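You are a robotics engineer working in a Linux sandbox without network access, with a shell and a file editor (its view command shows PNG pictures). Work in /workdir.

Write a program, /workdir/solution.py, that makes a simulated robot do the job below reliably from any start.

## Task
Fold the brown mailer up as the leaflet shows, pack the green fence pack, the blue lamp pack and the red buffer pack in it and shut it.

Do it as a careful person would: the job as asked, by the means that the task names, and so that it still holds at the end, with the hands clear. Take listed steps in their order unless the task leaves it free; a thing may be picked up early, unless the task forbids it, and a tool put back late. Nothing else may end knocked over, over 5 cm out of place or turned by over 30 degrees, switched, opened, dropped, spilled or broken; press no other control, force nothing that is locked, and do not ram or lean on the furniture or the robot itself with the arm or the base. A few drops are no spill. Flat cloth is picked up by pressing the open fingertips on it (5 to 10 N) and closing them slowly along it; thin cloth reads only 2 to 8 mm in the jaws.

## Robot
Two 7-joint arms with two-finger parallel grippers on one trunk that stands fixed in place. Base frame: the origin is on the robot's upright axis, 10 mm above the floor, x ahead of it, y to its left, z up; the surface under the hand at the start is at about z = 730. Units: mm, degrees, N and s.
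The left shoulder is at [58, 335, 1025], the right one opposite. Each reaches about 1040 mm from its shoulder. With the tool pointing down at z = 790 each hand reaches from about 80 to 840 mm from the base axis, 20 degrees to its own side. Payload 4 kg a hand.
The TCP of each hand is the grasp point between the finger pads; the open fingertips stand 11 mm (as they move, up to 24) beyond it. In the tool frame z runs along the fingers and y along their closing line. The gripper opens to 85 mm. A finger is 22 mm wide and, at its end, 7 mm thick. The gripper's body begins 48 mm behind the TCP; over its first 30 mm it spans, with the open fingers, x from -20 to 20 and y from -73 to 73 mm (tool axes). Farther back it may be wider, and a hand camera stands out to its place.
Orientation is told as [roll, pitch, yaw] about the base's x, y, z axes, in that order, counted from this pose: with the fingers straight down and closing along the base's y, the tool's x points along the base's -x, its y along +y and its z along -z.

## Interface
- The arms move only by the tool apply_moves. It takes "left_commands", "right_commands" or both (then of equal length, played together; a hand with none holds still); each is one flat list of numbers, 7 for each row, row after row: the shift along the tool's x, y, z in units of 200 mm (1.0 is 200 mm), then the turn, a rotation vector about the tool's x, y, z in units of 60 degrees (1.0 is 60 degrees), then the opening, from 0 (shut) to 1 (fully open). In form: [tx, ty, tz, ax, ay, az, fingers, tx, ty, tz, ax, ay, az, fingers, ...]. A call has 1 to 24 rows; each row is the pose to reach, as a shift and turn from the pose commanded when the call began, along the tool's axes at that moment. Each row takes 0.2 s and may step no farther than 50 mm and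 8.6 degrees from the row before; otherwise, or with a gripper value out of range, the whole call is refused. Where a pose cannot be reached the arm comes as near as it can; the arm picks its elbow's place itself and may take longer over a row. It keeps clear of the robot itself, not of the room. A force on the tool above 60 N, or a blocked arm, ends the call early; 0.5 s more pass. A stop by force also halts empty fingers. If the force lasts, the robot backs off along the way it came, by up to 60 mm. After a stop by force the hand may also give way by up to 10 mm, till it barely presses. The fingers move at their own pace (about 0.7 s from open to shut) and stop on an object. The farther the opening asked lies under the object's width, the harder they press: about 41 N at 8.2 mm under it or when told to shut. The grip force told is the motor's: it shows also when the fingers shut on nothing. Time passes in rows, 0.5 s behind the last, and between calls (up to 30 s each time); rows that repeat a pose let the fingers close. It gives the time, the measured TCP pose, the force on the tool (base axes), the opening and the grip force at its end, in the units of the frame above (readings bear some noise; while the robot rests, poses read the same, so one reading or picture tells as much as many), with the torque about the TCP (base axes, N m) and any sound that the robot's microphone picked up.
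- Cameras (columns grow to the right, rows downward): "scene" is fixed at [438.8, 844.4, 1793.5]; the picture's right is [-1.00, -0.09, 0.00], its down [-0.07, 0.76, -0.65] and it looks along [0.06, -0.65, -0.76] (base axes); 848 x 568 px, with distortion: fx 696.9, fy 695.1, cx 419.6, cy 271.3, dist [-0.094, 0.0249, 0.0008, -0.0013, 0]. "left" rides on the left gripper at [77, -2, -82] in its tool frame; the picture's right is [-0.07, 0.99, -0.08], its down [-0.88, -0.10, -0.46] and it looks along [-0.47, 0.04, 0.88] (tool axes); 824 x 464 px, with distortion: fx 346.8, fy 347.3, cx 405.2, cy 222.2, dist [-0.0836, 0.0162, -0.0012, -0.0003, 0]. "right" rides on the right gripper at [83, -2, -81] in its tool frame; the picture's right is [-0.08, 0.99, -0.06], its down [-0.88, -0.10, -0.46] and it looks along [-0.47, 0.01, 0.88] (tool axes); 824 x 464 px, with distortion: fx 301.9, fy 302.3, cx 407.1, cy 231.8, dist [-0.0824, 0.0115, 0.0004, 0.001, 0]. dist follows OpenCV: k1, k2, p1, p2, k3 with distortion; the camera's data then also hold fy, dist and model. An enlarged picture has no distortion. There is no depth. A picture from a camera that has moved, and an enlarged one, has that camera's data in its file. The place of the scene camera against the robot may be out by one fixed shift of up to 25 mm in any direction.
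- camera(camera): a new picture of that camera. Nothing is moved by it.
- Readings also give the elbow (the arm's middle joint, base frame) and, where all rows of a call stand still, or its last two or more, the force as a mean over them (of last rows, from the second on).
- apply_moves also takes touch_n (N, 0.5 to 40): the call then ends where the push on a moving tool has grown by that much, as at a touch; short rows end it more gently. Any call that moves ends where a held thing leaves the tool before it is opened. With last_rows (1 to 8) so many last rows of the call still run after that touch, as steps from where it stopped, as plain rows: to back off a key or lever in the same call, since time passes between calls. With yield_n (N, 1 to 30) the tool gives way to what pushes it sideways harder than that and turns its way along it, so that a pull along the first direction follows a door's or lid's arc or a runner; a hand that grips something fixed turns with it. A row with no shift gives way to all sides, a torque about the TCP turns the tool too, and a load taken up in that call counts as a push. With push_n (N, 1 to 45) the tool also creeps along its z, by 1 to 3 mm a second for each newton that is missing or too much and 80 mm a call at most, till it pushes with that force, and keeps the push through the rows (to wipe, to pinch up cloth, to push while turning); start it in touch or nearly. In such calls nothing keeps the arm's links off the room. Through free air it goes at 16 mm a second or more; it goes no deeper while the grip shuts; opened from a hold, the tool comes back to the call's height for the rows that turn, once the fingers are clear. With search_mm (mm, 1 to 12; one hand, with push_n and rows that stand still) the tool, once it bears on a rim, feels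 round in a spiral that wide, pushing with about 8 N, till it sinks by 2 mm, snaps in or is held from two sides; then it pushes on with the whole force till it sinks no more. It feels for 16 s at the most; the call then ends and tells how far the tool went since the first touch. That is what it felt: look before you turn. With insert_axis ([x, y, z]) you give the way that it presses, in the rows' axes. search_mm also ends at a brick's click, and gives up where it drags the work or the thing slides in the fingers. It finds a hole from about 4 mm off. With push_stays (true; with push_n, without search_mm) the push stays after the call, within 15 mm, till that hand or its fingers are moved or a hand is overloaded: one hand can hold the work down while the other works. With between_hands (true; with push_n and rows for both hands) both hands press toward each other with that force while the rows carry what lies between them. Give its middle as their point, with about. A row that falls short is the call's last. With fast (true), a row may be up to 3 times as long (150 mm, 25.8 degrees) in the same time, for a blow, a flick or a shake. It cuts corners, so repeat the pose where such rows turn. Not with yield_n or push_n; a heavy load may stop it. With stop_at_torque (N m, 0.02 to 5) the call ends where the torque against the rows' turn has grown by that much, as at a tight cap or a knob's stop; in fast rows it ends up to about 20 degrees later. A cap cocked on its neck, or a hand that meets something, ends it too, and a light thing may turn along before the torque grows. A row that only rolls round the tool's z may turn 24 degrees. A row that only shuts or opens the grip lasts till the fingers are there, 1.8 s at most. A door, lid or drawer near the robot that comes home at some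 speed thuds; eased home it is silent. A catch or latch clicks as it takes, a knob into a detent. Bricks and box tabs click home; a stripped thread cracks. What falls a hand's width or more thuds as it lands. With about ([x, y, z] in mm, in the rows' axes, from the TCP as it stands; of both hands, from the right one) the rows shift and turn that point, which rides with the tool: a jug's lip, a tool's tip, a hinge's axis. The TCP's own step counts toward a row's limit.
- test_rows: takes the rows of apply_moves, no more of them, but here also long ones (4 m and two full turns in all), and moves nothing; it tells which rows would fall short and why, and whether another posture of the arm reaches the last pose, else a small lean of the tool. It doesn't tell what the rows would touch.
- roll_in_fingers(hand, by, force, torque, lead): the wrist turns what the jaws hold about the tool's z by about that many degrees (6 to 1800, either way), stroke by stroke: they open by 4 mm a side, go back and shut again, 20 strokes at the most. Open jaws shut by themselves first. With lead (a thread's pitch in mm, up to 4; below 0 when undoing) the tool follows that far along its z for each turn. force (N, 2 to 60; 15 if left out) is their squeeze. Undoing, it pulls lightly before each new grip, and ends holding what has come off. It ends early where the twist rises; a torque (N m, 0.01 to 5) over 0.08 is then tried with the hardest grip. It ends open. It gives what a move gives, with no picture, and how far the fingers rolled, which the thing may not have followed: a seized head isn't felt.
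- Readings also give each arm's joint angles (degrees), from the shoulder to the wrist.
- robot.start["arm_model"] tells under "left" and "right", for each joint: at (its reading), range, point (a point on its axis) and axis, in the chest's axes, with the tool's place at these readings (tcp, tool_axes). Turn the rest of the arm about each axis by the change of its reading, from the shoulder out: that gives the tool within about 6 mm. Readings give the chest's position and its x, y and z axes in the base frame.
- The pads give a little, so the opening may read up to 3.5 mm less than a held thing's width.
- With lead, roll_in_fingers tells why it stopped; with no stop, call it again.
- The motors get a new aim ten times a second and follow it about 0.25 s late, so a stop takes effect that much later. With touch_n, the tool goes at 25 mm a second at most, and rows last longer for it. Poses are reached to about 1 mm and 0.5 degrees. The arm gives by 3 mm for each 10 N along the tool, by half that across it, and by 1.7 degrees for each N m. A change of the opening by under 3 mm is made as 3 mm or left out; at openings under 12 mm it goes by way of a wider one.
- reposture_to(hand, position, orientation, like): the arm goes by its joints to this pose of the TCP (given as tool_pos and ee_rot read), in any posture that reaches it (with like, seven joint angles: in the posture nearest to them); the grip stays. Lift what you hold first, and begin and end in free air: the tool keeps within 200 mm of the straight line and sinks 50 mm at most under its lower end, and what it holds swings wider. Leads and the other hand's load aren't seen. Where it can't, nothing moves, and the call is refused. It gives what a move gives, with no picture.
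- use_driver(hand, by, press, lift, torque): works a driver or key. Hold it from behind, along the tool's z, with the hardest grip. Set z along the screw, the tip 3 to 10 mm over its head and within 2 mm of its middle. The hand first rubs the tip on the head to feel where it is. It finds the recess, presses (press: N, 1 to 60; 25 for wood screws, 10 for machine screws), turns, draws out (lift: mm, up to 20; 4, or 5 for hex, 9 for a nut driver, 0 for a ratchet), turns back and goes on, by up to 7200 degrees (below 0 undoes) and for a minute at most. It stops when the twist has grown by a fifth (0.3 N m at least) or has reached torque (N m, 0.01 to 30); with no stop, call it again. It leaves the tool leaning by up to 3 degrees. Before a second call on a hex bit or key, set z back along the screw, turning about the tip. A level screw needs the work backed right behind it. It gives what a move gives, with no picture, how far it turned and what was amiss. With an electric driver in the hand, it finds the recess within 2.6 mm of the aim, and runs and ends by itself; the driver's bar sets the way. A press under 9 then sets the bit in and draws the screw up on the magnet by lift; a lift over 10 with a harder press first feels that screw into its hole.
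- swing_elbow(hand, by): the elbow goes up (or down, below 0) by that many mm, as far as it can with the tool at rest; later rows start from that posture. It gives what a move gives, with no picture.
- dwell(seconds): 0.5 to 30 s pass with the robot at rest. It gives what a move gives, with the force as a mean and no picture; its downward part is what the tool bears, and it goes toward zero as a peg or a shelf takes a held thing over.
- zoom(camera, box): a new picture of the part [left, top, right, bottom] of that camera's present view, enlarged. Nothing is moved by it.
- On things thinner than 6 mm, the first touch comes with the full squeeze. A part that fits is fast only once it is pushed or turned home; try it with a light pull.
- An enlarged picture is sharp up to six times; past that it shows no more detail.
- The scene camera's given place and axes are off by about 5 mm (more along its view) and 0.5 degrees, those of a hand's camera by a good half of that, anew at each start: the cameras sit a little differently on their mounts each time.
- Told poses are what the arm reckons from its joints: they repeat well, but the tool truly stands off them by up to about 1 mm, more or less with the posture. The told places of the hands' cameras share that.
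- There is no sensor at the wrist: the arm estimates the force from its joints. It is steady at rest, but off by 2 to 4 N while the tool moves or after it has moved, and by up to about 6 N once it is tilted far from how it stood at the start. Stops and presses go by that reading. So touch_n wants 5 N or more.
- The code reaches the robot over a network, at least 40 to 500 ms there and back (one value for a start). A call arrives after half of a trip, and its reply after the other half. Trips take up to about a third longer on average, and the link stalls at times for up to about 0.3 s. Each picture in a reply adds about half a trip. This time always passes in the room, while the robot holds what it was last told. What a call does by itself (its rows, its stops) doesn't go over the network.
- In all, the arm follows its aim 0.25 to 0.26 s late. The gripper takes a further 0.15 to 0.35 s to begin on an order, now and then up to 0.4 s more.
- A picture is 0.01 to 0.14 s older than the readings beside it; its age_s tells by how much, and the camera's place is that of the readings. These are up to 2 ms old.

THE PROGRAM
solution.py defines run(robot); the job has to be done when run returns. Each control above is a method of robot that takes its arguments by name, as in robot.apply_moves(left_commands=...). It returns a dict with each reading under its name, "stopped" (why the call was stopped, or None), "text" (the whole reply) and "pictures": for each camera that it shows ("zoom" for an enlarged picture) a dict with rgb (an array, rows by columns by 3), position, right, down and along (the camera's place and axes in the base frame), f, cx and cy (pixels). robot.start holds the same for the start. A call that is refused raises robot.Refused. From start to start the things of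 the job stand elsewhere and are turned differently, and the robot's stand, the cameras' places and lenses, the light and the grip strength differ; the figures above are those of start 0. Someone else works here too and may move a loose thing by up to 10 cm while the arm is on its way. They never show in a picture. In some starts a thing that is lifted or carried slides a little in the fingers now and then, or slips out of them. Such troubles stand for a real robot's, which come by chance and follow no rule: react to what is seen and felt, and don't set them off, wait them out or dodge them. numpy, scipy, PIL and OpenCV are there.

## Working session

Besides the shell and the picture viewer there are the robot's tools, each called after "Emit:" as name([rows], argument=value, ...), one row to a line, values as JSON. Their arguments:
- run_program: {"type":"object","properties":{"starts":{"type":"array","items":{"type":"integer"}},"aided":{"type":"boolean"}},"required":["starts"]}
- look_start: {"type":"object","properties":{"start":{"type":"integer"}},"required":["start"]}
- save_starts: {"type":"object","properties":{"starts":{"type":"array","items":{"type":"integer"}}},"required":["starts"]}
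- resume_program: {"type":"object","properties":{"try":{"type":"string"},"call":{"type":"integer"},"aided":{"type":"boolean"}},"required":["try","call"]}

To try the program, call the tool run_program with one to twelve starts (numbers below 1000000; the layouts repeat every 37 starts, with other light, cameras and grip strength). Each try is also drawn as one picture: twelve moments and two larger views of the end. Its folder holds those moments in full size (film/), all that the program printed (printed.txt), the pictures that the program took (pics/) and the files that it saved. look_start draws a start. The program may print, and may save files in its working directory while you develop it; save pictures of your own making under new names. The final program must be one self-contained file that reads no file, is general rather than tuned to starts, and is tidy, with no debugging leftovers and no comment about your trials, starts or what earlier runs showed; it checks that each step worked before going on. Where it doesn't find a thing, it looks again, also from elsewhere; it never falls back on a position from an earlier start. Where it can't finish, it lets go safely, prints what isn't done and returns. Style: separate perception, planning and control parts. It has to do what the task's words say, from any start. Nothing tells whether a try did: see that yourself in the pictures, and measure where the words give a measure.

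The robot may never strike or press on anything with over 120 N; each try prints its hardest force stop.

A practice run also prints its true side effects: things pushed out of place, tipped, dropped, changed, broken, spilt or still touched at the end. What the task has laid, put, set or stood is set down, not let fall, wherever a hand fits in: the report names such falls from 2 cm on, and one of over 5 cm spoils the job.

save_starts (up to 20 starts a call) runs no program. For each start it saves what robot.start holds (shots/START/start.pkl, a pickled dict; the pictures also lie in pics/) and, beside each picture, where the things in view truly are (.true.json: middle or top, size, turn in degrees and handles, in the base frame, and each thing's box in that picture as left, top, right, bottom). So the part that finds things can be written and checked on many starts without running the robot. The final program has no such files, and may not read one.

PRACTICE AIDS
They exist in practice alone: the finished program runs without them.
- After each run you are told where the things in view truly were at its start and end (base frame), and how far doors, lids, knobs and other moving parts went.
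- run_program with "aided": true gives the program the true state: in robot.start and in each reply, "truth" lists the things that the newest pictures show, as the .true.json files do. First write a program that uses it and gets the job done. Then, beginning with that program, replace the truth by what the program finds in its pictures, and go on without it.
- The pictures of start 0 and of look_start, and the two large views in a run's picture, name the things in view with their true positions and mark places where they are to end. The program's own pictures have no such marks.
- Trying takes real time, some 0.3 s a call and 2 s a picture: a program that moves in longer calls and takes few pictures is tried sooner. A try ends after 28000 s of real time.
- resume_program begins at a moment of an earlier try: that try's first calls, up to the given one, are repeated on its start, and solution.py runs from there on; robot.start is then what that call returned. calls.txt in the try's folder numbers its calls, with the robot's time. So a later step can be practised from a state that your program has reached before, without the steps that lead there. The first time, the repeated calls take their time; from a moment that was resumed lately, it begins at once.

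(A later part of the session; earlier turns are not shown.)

```bash
cd /workdir && cat src/20_planning.py
```

```text
# ======================================================================================
# Planning
# ======================================================================================

# One stretch of a plan: the poses that each hand goes through at the same time, the longest step of
# a row, the seconds to wait afterwards and, as (side, least, most), the opening a hand must then read.
Move = namedtuple("Move", "paths pace wait holds", defaults=(45, 0, None))

CREASE_SETS = 10      # seconds for which a fold is held, so that it springs back less


def facing(camera, fingers=-Z):
    """Tool axes with the fingers along one direction and the hand camera toward another."""
    z = unit(fingers)
    x = unit(camera - z * (camera @ z))
    return np.stack([x, np.cross(z, x), z], 1)


def inward(k, tilt):
    """A hand that points in from its own side, tilt off the vertical, with its jaws along v."""
    return rot(V, k * tilt) @ facing(-k * U)


def sweep(start, end, step):
    return np.linspace(start, end, int(np.ceil(abs(end - start) / step)) + 1)


class Site:
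    """A frame fixed to the mailer, in which fingertip places are turned into poses."""

    def __init__(self, state, origin=None, axes=None):
        self.state, self.L, self.W, self.H = state, state["L"], state["W"], state["H"]
        self.origin = np.array([state["x"], state["y"], state["z"]]) if origin is None else origin
        self.axes = rot(Z, state["yaw"]) if axes is None else axes

    def turned(self, turn, about, lift=0.0):
        return Site(self.state, self.world(about - turn @ about) + lift * Z, self.axes @ turn)

    def world(self, points):
        return self.origin + np.asarray(points, float) @ self.axes.T

    def local(self, points):
        return (points - self.origin) @ self.axes

    def pose(self, tip, turn, gap=0.0, push=np.zeros(3)):
        axes = self.axes @ turn
        return Pose(self.world(tip) - axes[:, 2] * tip_length(gap), axes, gap, self.axes @ push)

    def beside(self, k, turn, gap=0.0, v=-40):
        """A place outside the standing lid's reach, where a hand is free to turn."""
        return self.pose([k * (self.L / 2 + 125), v, 215], turn, gap)


def backed(pose, distance, gap=None):
    """The pose drawn back along its fingers, bearing on nothing."""
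    return Pose(pose.p - distance * pose.R[:, 2], pose.R, pose.gap if gap is None else gap)


def raised(pose, height, gap=None):
    """The pose lifted, bearing on nothing."""
    return Pose(pose.p + height * Z, pose.R, pose.gap if gap is None else gap)


def lookout(state, k, number=0):
    """A pose from which a hand sees the mailer.  Each step begins and ends at number 0."""
    camera, turn = [([k * 260, 10, 370], inward(k, 60)),
                    ([k * 230, -90, 400], rot(U, 15) @ inward(k, 50)),
                    ([k * 150, 130, 330], rot(U, 5) @ facing(V)),
                    ([k * 130, 40, 290], inward(k, 35))][number]
    axes = rot(Z, -90) @ turn
    return Pose(Site({**state, "yaw": -90}).world(camera) - axes @ [80, 0, -82], axes, OPEN)


def lid_side(state):
    """The side of the robot toward which the lid lies."""
    return 1 if cos(state["yaw"]) < 0 else -1


def press(k, pose):
    """Come down on a spot and bear on it with the pose's push."""
    return [Move({k: [raised(pose, 12)]}), Move({k: [raised(pose, 0), pose]}, pace=4)]


def let_up(k, pose):
    return [Move({k: [raised(pose, 0), raised(pose, 4)]}, pace=4), Move({k: [raised(pose, 25)]})]


def pinch(k, pose, gap, least, most):
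    """Bring the open jaws down astride an upright piece of card and shut them on it."""
    return [Move({k: [backed(pose, 0, gap)]}, pace=20), Move({k: [raised(pose, 0)]}, holds=(k, least, most))]


def let_go(k, pose, gap, distance):
    return [Move({k: [raised(pose, 0)]}, pace=4), Move({k: [raised(pose, 0, gap)]}),
            Move({k: [backed(pose, distance, gap)]}, pace=25)]


def flap_hold(m, k):
    """Both fingertips on a flat side wall, with the hand leaning out of the lid's way."""
    return m.pose([k * (m.L / 2 + m.H - 10), 0, CARD + 11 * sin(50)], inward(k, 50), OPEN, -25 * Z)


def front_grip(m, k, u=0.0):
    angle, radius = m.state["front"], m.H - 38
    return m.pose([u, -m.W / 2 - radius * cos(angle), 1.5 + radius * sin(angle)], rot(U, 90 - angle) @ inward(k, 0))


def take_front(m, k, u=0.0):
    grip = front_grip(m, k, u)
    return [Move({k: [m.beside(k, inward(k, 20), 40, -90), backed(grip, 70, 40)]})] + pinch(k, grip, 40, 1.5, 5)


def leave_front(m, k, u=0.0):
    return let_go(k, front_grip(m, k, u), 40, 70) + [Move({k: [m.beside(k, inward(k, 20), 40, -90)]})]


def wall_grip(m, k):
    """The jaws astride a finished side wall, holding the tray down."""
    return m.pose([k * (m.L / 2 - 3.5), -25, m.H - 32], rot(U, 22) @ facing(-V), 0, -15 * Z)


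def take_wall(m, k):
    grip = wall_grip(m, k)
    return ([Move({k: [m.beside(k, rot(U, 22) @ facing(-V), 30), backed(grip, 70, 30)]})]
            + pinch(k, grip, 30, 6, 14) + [Move({k: [grip]}, pace=4)])


def leave_wall(m, k):
    return let_go(k, wall_grip(m, k), 30, 70) + [Move({k: [m.beside(k, rot(U, 22) @ facing(-V), 30)]})]


def floor_hold(m, k):
    """The hold on the back of the floor while the other hand works on the front wall."""
    return m.pose([k * 12, m.W / 2 - 20, 5.5], rot(U, -13) @ facing(V), OPEN, -38 * Z)


def plan_front_hold(m, k):
    hold = floor_hold(m, -k)
    ready = m.pose([k * 50, -m.W / 2 - m.H - 30, 70], inward(k, 0))
    return [Move({-k: [m.beside(-k, facing(V), OPEN, 40), raised(hold, 100)],
                  k: [m.beside(k, inward(k, 20), 0, -130), ready]})] + press(-k, hold)


def plan_meet_front_edge(m, k, u, down):
    """Slide the back of the shut fingers along the table until they bear on the front wall's cut edge."""
    def at(out, z=0, push=-down * Z):
        return m.pose([u, -m.W / 2 - m.H - 7 - out, z], inward(k, 0), 0, push)

    return [Move({k: [at(6, 8)]}), Move({k: [at(5), at(3), at(1), at(0, push=17 * V - down * Z)]}, pace=3)]


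def plan_lift_front_edge(m, k, u, radius):
    """Carry the edge up by friction, pushing it toward its crease all the way."""
    def at(angle, out=0, push=(0, 0, 0)):
        tip = [u, -m.W / 2 - 6 - (radius + out) * cos(angle), (radius + out) * sin(angle)]
        return m.pose(tip, inward(k, 0), 0, rot(U, -angle) @ push)

    up = [at(angle, push=(0, 17, 7 * min(1, angle / 19))) for angle in (0, 2, 5, 9, 14, *range(20, 91, 7))]
    return [Move({k: up}, wait=3), Move({k: [at(83), at(76, 2), at(72, 6), at(72, 20)]}, pace=8),
            Move({k: [at(40, 30)]})]


def plan_overfold_front(m, k):
    """Push the front wall far past upright, so that it springs back to about upright."""
    def at(angle, out=0):
        radius, drop = np.interp(angle, [60, 90], [m.H, m.H - 12]), np.interp(angle, [60, 90], [12, 0])
        clear = np.interp(angle, [90, 120], [14, 7]) + out
        return m.pose([k * 52, -m.W / 2 - radius * cos(angle) - clear, 2.5 + radius * sin(angle) - drop], inward(k, 0))

    hold = floor_hold(m, -k)
    return ([Move({k: [at(35, 12)] + [at(angle) for angle in sweep(35, 146, 10)]}, wait=CREASE_SETS),
             Move({k: [at(angle) for angle in sweep(135, 70, 13)] + [raised(at(70, 10), 40)]})]
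            + let_up(-k, hold)
            + [Move({k: [m.beside(k, inward(k, 20), 0, -130)], -k: [raised(hold, 110), m.beside(-k, facing(V), OPEN, 40)]})])


def behind_lid(m, k, angle, radius=None, u=None, tilt=50, lean=None):
    """The shut fingers behind the back wall's plane; by default just inside the tuck flap's side edge."""
    radius = m.H + m.W + 11 - 0.2 * angle if radius is None else radius
    u = m.L / 2 - 35 - 0.1 * angle if u is None else u
    lean = np.interp(angle, [15, 60], [22, 0]) if lean is None else lean
    tip = [k * u, m.W / 2 - 1.5 + radius * cos(angle) + 12 * sin(angle), max(13, 1.5 + radius * sin(angle) - 12 * cos(angle))]
    return m.pose(tip, rot(U, lean) @ rot(V, k * tilt) @ facing(V))


def to_lid(m, k, angle):
    outside = behind_lid(m, k, angle, u=m.L / 2 + 10)
    return [m.beside(k, rot(V, k * 50) @ facing(V), 0, 120), raised(behind_lid(m, k, angle, u=m.L / 2 + 50), 70), outside]


def plan_raise_back(m, k, goal):
    """Tilt the blank by its front wall, lay its tuck flap on the other hand and let that hand lift the lid."""
    tilted = goal.turned(rot(V, -k * 12), -k * U * (m.L / 2 + 2 * m.H))
    held = (-k, 1.5, 5)
    hold = goal.pose([0, -m.W / 2 + 47, 6], rot(U, 15) @ facing(V), OPEN, -30 * Z)
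    above = goal.pose([0, -25, m.H + 25], rot(U, 15) @ facing(V), OPEN)
    return (take_front(m, -k)
            + [Move({-k: [raised(front_grip(m, -k), 2), raised(front_grip(goal, -k), 2), front_grip(tilted, -k)]}, 10, holds=held),
               Move({k: to_lid(goal, k, 0)}, holds=held), Move({k: [behind_lid(goal, k, 0)]}, pace=15, holds=held),
               Move({-k: [front_grip(goal, -k)]}, pace=10)]
            + let_go(-k, front_grip(goal, -k), 40, 60) + [Move({-k: [above]})] + press(-k, hold)
            + [Move({k: [behind_lid(goal, k, angle) for angle in sweep(5, 78, 5)]}, wait=3),
               Move({k: [behind_lid(goal, k, angle) for angle in sweep(68, 18, 10)] + to_lid(goal, k, 18)[::-1]})]
            + let_up(-k, hold) + [Move({-k: [above, goal.beside(-k, facing(V), OPEN)]})])


def plan_overfold_back(m, k):
    """Lift the lid past upright, slide down behind the back wall and push that far over."""
    hold, start, low = flap_hold(m, -k), min(m.state["back"] - 18, 50), m.H - 7
    way = ([behind_lid(m, k, angle) for angle in sweep(start, 100, 10)]
           + [behind_lid(m, k, 103, low + 120, 50, 45, -15), behind_lid(m, k, 106, low + 70, 40, 30, -15),
              behind_lid(m, k, 110, low, 20, 15, -12)])
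    over = [behind_lid(m, k, angle, low, 20, 15, -5) for angle in (120, 130, 139, 147)]
    back = over[-2::-1] + way[:-5:-1] + [behind_lid(m, k, angle) for angle in (90, 80, 70)]
    return (press(-k, hold) + [Move({k: to_lid(m, k, start) + way + over}, wait=CREASE_SETS),
                               Move({k: back + [behind_lid(m, k, 70, u=m.L / 2 + 125)]})]
            + let_up(-k, hold))


def plan_slide(m, k, goal):
    """Slide the mailer over the table by its front wall."""
    return (take_front(m, k)
            + [Move({k: [raised(front_grip(Site(state), k), 2) for state in slide_states(m.state, goal.state)]},
                    pace=10, holds=(k, 1.5, 5))]
            + leave_front(goal, k))


def slide_states(state, goal):
    return [{**state, **{key: state[key] + share * (goal[key] - state[key]) for key in ("x", "y", "yaw")}}
            for share in np.linspace(0, 1, 13)]


def plan_ears(m, k):
    """Start each ear of a side with the shut fingers, then drive the open jaws between both as a wedge."""
    hold, turn, z = flap_hold(m, -k), inward(k, 58), 18
    roots = {s: s * (m.W / 2 + 25 / np.tan(np.radians(m.state[wall]))) for wall, s in WALLS.items()}
    crease, outside = m.L / 2 - EAR_INSET, m.L / 2 + m.W / 2 + 12
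    plan = press(-k, hold)
    for wall, s in WALLS.items():
        if m.state[f"{HAND[k]} {wall} ear"] < 45:
            tips = [[k * (crease + 40 * cos(angle) + 12 * sin(angle)), roots[s] + s * (12 * cos(angle) - 40 * sin(angle)), z]
                    for angle in sweep(-12, 118, 13)]
            tips = [[k * outside, tips[0][1], z]] + tips + [[k * outside, tips[-1][1], z]]
            plan += [Move({k: [m.pose(tips[0], turn)]}), Move({k: [m.pose(tip, turn) for tip in tips]}, pace=20)]
    middle, half = (roots[1] + roots[-1]) / 2, (roots[1] - roots[-1]) / 2
    radius = m.W / 2 - EAR_SHORT - 11
    gap = 2 * (half - 14.2 - radius * sin(152))
    wedge = [m.pose([k * u, middle, z], turn, width) for u, width in
             ((outside, gap + 12), (crease + 8, gap + 12), (crease - 5, gap), (crease + radius * cos(152), gap))]
    return (plan + [Move({k: wedge[:1] * 3}), Move({k: wedge[1:]}, pace=8, wait=CREASE_SETS),
                    Move({k: [wedge[0]._replace(gap=gap)]}, pace=15)] + let_up(-k, hold))


def under_side(m, k, angle, v, turn, out=0):
    radius = 2 * m.H - 14
    return m.pose([k * (m.L / 2 + radius * cos(angle) + 9 * sin(angle) + out), v, 1.5 + radius * sin(angle) - 9 * cos(angle)], turn)


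def plan_raise_side(m, k):
    """Tilt the mailer by its front wall, so that the other hand gets under a side wall and lifts it."""
    u, held = -k * 35, (-k, 1.5, 5)
    far_flap_flat = m.state[f"{HAND[-k]} outer"] < 10
    tilted = m.turned(rot(V, -k * 8), -k * U * m.L / 2, 12 if far_flap_flat else 6)

    def at(angle, out=0):
        return under_side(m, k, angle, -m.W / 2 + 28, inward(k, 58), out)

    return (take_front(m, -k, u)
            + [Move({-k: [front_grip(tilted, -k, u)]}, pace=8, holds=held), Move({k: [raised(at(15, 55), 50), at(15, 50)]}, holds=held),
               Move({k: [at(14)]}, pace=20, holds=held), Move({-k: [front_grip(m, -k, u)]}, pace=8),
               Move({k: [at(angle) for angle in sweep(20, 85, 8)]}, wait=2),
               Move({k: [at(angle) for angle in sweep(75, 35, 13)] + [at(35, 70)]})]
            + leave_front(m, -k, u))


def ears_grip(m, k):
    """The jaws on the ends of both ears of a side, which stand higher the more their walls lean out."""
    length = m.W / 2 - EAR_SHORT
    ends = [s * (m.W / 2 - length * sin(m.state[wall]) + 10 * cos(m.state[wall])) for wall, s in WALLS.items()]
    rise = length * cos(min(m.state["front"], m.state["back"], 90)) + 2
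    grip = m.pose([k * (m.L / 2 - EAR_INSET), np.mean(ends), max(8, m.H - 68) + rise], rot(U, 6) @ facing(-V))
    return grip, raised(grip, -rise)._replace(push=-28 * Z)


def plan_lock_side(m, k):
    """Stand a side wall up, roll its inner half over the ears and squeeze it till its tabs are in the floor."""
    side, turn, v, edge = HAND[k], rot(U, 5) @ facing(-V), -10, m.L / 2 - 4

    def roll(angle, site=m):
        axes = rot(V, k * np.interp(angle, [0, 60], [15, 0]))
        finger = np.array([k * (edge - 47 * sin(angle) + 7 * cos(angle)), v, m.H + 47 * cos(angle) + 5 * sin(angle)])
        return site.pose(finger + axes @ U * k * 31.5, axes @ turn, 56)

    def lift(angle, out=0):
        return under_side(m, k, angle, v, rot(V, k * np.interp(angle, [40, 90], [50, 15])) @ turn, out)

    start = m.state[f"{side} outer"] - 15
    if m.state[f"{side} top"] + m.state[f"{side} inner"] < 45:
        stand, rolled = [lift(start, 50)] + [lift(angle) for angle in sweep(start, 90, 10)], 0
    else:
        stand = [roll(110, m.turned(rot(V, k * (90 - angle)), k * U * m.L / 2)) for angle in sweep(start + 5, 90, 8)]
        stand, rolled = [backed(stand[0], 50)] + stand, 110

    if m.state[f"{HAND[-k]} outer"] > 80:
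        take, erect, leave = take_wall(m, -k), [], leave_wall(m, -k)
    else:
        grip, dragged = ears_grip(m, -k)
        way = [raised(m.beside(-k, facing(-V), 24), 20), backed(grip, 150, 24), backed(grip, m.H, 24)]
        take, erect = [Move({-k: way})] + pinch(-k, grip, 24, 1.5, 5), [Move({-k: [dragged]}, pace=3)]
        leave = let_go(-k, dragged, 24, m.H) + [Move({-k: way[1::-1]})]

    squeeze = [m.pose([k * (m.L / 2 - max(gap / 2, 4)), v, m.H - 47], turn, gap) for gap in (40, 30, 20, 12, 0, 0, 0, 0)]
    top = m.pose([k * edge, 0, m.H + CARD], turn, 0, -28 * Z)
    return (take + [Move({k: [raised(m.beside(k, rot(V, k * 40) @ turn), 20)] + stand}, wait=3)] + erect
            + [Move({k: [roll(angle) for angle in sweep(rolled, 135, 15)]}, wait=6),
               Move({k: squeeze}, wait=2, holds=(k, 6, 13))]
            + let_go(k, squeeze[-1], 22, 62) + [Move({k: [raised(top, 12)] * 3})] + press(k, top) + let_up(k, top)
            + [Move({k: [m.beside(k, turn)]})] + leave)


def lid_site(m):
    """The mailer's frame leant over so that the open lid stands upright in it."""
    back = m.turned(rot(U, m.state["back"] - 90), V * m.W / 2)
    return back.turned(rot(U, m.state["lid"]), V * m.W / 2 + Z * m.H)


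def plan_tuck(m, k):
    """Take the tuck flap from the side and roll it over; it is left springy, so that it holds the lid shut."""
    lid = lid_site(m)
    crease = np.array([k * (m.L / 2 - 38), m.W / 2, m.H + m.W - LID_SHORT + 1.5])

    def at(angle):
        along = rot(U, angle) @ Z
        return lid.pose(crease + along * (m.H - 35), facing(along, -k * U))

    start = m.state["tuck"]
    return (take_wall(m, -k) + [Move({k: [backed(at(start), 110, 50)]})] + pinch(k, at(start), 50, 1.5, 5)
            + [Move({k: [at(angle) for angle in sweep(start, 105, 7)]}, wait=5),
               Move({k: [at(angle) for angle in sweep(105, 60, 7.5)]})]
            + let_go(k, at(60), 40, 140) + leave_wall(m, -k))


def plan_wing(m, k):
    """Roll a wing in with one finger and squeeze it against the lid, with the other finger behind that."""
    lid, turn, radius, z = lid_site(m), inward(k, 80), m.H - 22, m.H + 0.53 * m.W
    crease, face = m.L / 2 - WING_INSET, m.W / 2 + 1.5

    def at(angle, out=0, behind=0):
        gap = np.interp(angle, [90, 135], [radius + 17, 0.71 * radius + 8])
        finger = face - radius * sin(angle) + 7 * cos(angle) + behind
        return lid.pose([k * (crease + radius * cos(angle) + 5 * sin(angle) + out), finger + gap / 2 + 3.5, z], turn, gap)

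    start = np.clip(m.state[f"{HAND[k]} wing"] - 10, 0, 80)
    behind, gap = 22 * max(0, 1 - start / 45), radius * sin(23) + 3.1
    squeeze = lid.pose([k * (crease - radius * cos(23)), face + 1.5 - gap / 2, z], turn, gap)
    return (take_wall(m, -k)
            + [Move({k: [at(start, 70, behind), at(start, 0, behind)] + [at(angle) for angle in sweep(start, 135, 15)]}),
               Move({k: [squeeze] * 3}, wait=CREASE_SETS),
               Move({k: [at(angle) for angle in (135, 135, 120, 105, 90)] + [at(90, 110)]})]
            + leave_wall(m, -k))


def plan_shut(m, k):
    """With the jaws astride lid and tuck flap, bend the flap in, lead it behind the front wall and press the lid down."""
    hinge, deep = np.array([0, m.W / 2 + 1, m.H + 1.5]), m.W - LID_SHORT

    def astride(lid, tuck, lean, slack=0):
        up, back, jaws = rot(U, lid) @ Z, rot(U, lid) @ V, rot(U, lean) @ V
        front = hinge + deep * up + rot(U, lid + tuck) @ [0, 1.5, m.H - 32]
        gap = (1.5 + (hinge - front) @ back) / (jaws @ back) + slack
        return m.pose(front + jaws * gap / 2, rot(U, lean) @ inward(k, 0), gap), (front + jaws * gap - hinge) @ up

    entry = next(lid for lid in range(30, 90) if deep * cos(lid) + (m.H - TUCK_SHORT) * cos(lid + 114) < -11)
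    stages = [(2, 85, 0, 10), (15, 95, 0, 8), (30, 102, 5, 2), (45, 112, 12), (entry - 8, 114, 15), (entry, 113, 15)]
    reach = astride(*stages[-1])[1]

    def on_lid(lid, force=0):
        return m.pose(hinge + rot(U, lid) @ [0, 1.5, reach] - V * 40, inward(k, 0), 80, -force * Z)

    first = astride(m.state["back"] + m.state["lid"] - 90, m.state["tuck"], 0, 14)[0]
    over = [m.pose([k * (m.L / 2 + 90), 40, m.H + m.W + 85], inward(k, 20), first.gap), raised(first, 65)]
    turn = rot(V, -k * 50) @ facing(-V)
    hold = m.pose(np.array([-k * (m.L / 2 - 2), 10, m.H + CARD]) - rot(V, -k * 50) @ U * k * 15, turn, 30, -25 * Z)
    return ([Move({-k: [m.beside(-k, turn, 30), backed(raised(hold, 12), 40)]})] + press(-k, hold)
            + [Move({k: over + [raised(first, 15)]})]
            + [Move({k: [astride(*stage)[0]]}, pace=8) for stage in stages]
            + [Move({k: [on_lid(entry + 3)] * 3}, pace=6),
               Move({k: [on_lid(lid) for lid in sweep(entry + 6, 90, 5)] + [on_lid(90, 12)]}, pace=5, wait=CREASE_SETS),
               Move({k: [raised(on_lid(90), 50), m.beside(k, inward(k, 30), 80)]})]
            + let_up(-k, hold) + [Move({-k: [m.beside(-k, turn, 30)]})])


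class ArmModel:
    """One arm's kinematics: which posture suits a path, and how far the arm gives under a push."""

    def __init__(self, start, k):
        model, chest = start["arm_model"][HAND[k]], np.array(start["chest axes"]).T
        self.k, self.zero, self.limits = k, np.array(model["at"], float), np.array(model["range"], float)
        self.points = np.array(model["point"]) @ chest.T + start["chest position"]
        self.axes = np.array([unit(axis) for axis in model["axis"]]) @ chest.T
        self.tool = Pose(chest @ model["tcp"] + start["chest position"], chest @ np.array(model["tool_axes"]).T, 0)

    def forward(self, joints):
        """The tool's pose and each joint's point and axis."""
        turn, shift, points, axes = np.eye(3), np.zeros(3), [], []
        for point, axis, change in zip(self.points, self.axes, joints - self.zero):
            points.append(turn @ point + shift)
            axes.append(turn @ axis)
            turn = turn @ rot(axis, change)
            shift = points[-1] - turn @ point
        return Pose(turn @ self.tool.p + shift, turn @ self.tool.R, 0), np.array(points), np.array(axes)

    def solve(self, joints, pose, rounds, free=np.ones(7)):
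        """The joints that reach the pose by the least motion, what is left to go (mm) and the elbow's place."""
        for _ in range(rounds):
            tool, points, axes = self.forward(joints)
            error = np.r_[(pose.p - tool.p) / 1000, np.radians(turn_of(pose.R @ tool.R.T))]
            slopes = np.c_[np.cross(axes, tool.p - points) / 1000, axes].T * free
            step = np.degrees(slopes.T @ np.linalg.solve(slopes @ slopes.T + 1e-4 * np.eye(6), error))
            joints = joints + step * min(1, 20 / (np.abs(step).max() + 1e-9))
        return joints, 1000 * np.linalg.norm(error[:3]), points[3]

    def margin(self, joints, rows):
        """The least room, in about degrees, that joints and elbow keep while the arm follows the rows."""
        least = 25.0
        for pose in rows:
            joints, miss, elbow = self.solve(joints, pose, 3)
            least = min(least, *(joints - self.limits[:, 0]), *(self.limits[:, 1] - joints), 26 - 10 * miss,
                        (-self.k * elbow[1] - 80) / 5, (elbow[2] - 950) / 8)
        return least

    def best_posture(self, poses):
        """The joints to start these poses with, and their margin."""
        rows, options = fill_rows({0: poses[0]}, {0: poses}, 60, 15)[0], []
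        for swing in (-50, -30, -70, -10, -90):
            seed = np.array([0.6 * swing, 50, swing, 85, 0, 70, 86], float)
            joints = self.solve(seed, poses[0], 20, free=np.arange(7) != 2)[0]
            options.append((joints, self.margin(joints, rows)))
            if options[-1][1] >= 20:
                break
        return max(options, key=lambda option: option[1])


def fill_rows(current, paths, pace, turn):
    """Evenly spaced poses, equally many for each hand, from the current poses through the paths."""
    rows = {k: [] for k in paths}
    for index in range(max(map(len, paths.values()))):
        goal = {k: path[min(index, len(path) - 1)] for k, path in paths.items()}
        turns = {k: turn_of(current[k].R.T @ goal[k].R) for k in paths}
        count = max(1, *(int(np.ceil(max(np.linalg.norm(goal[k].p - current[k].p) / pace, np.linalg.norm(turns[k]) / turn)))
                         for k in paths))
        for k in paths:
            rows[k] += [Pose(current[k].p + share * (goal[k].p - current[k].p), current[k].R @ rot(turns[k], share), goal[k].gap)
                        for share in np.arange(1, count + 1) / count]
        current = goal
    return rows


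def poses_of(plan, k):
    return [pose for move in plan for pose in move.paths.get(k, [])]
```

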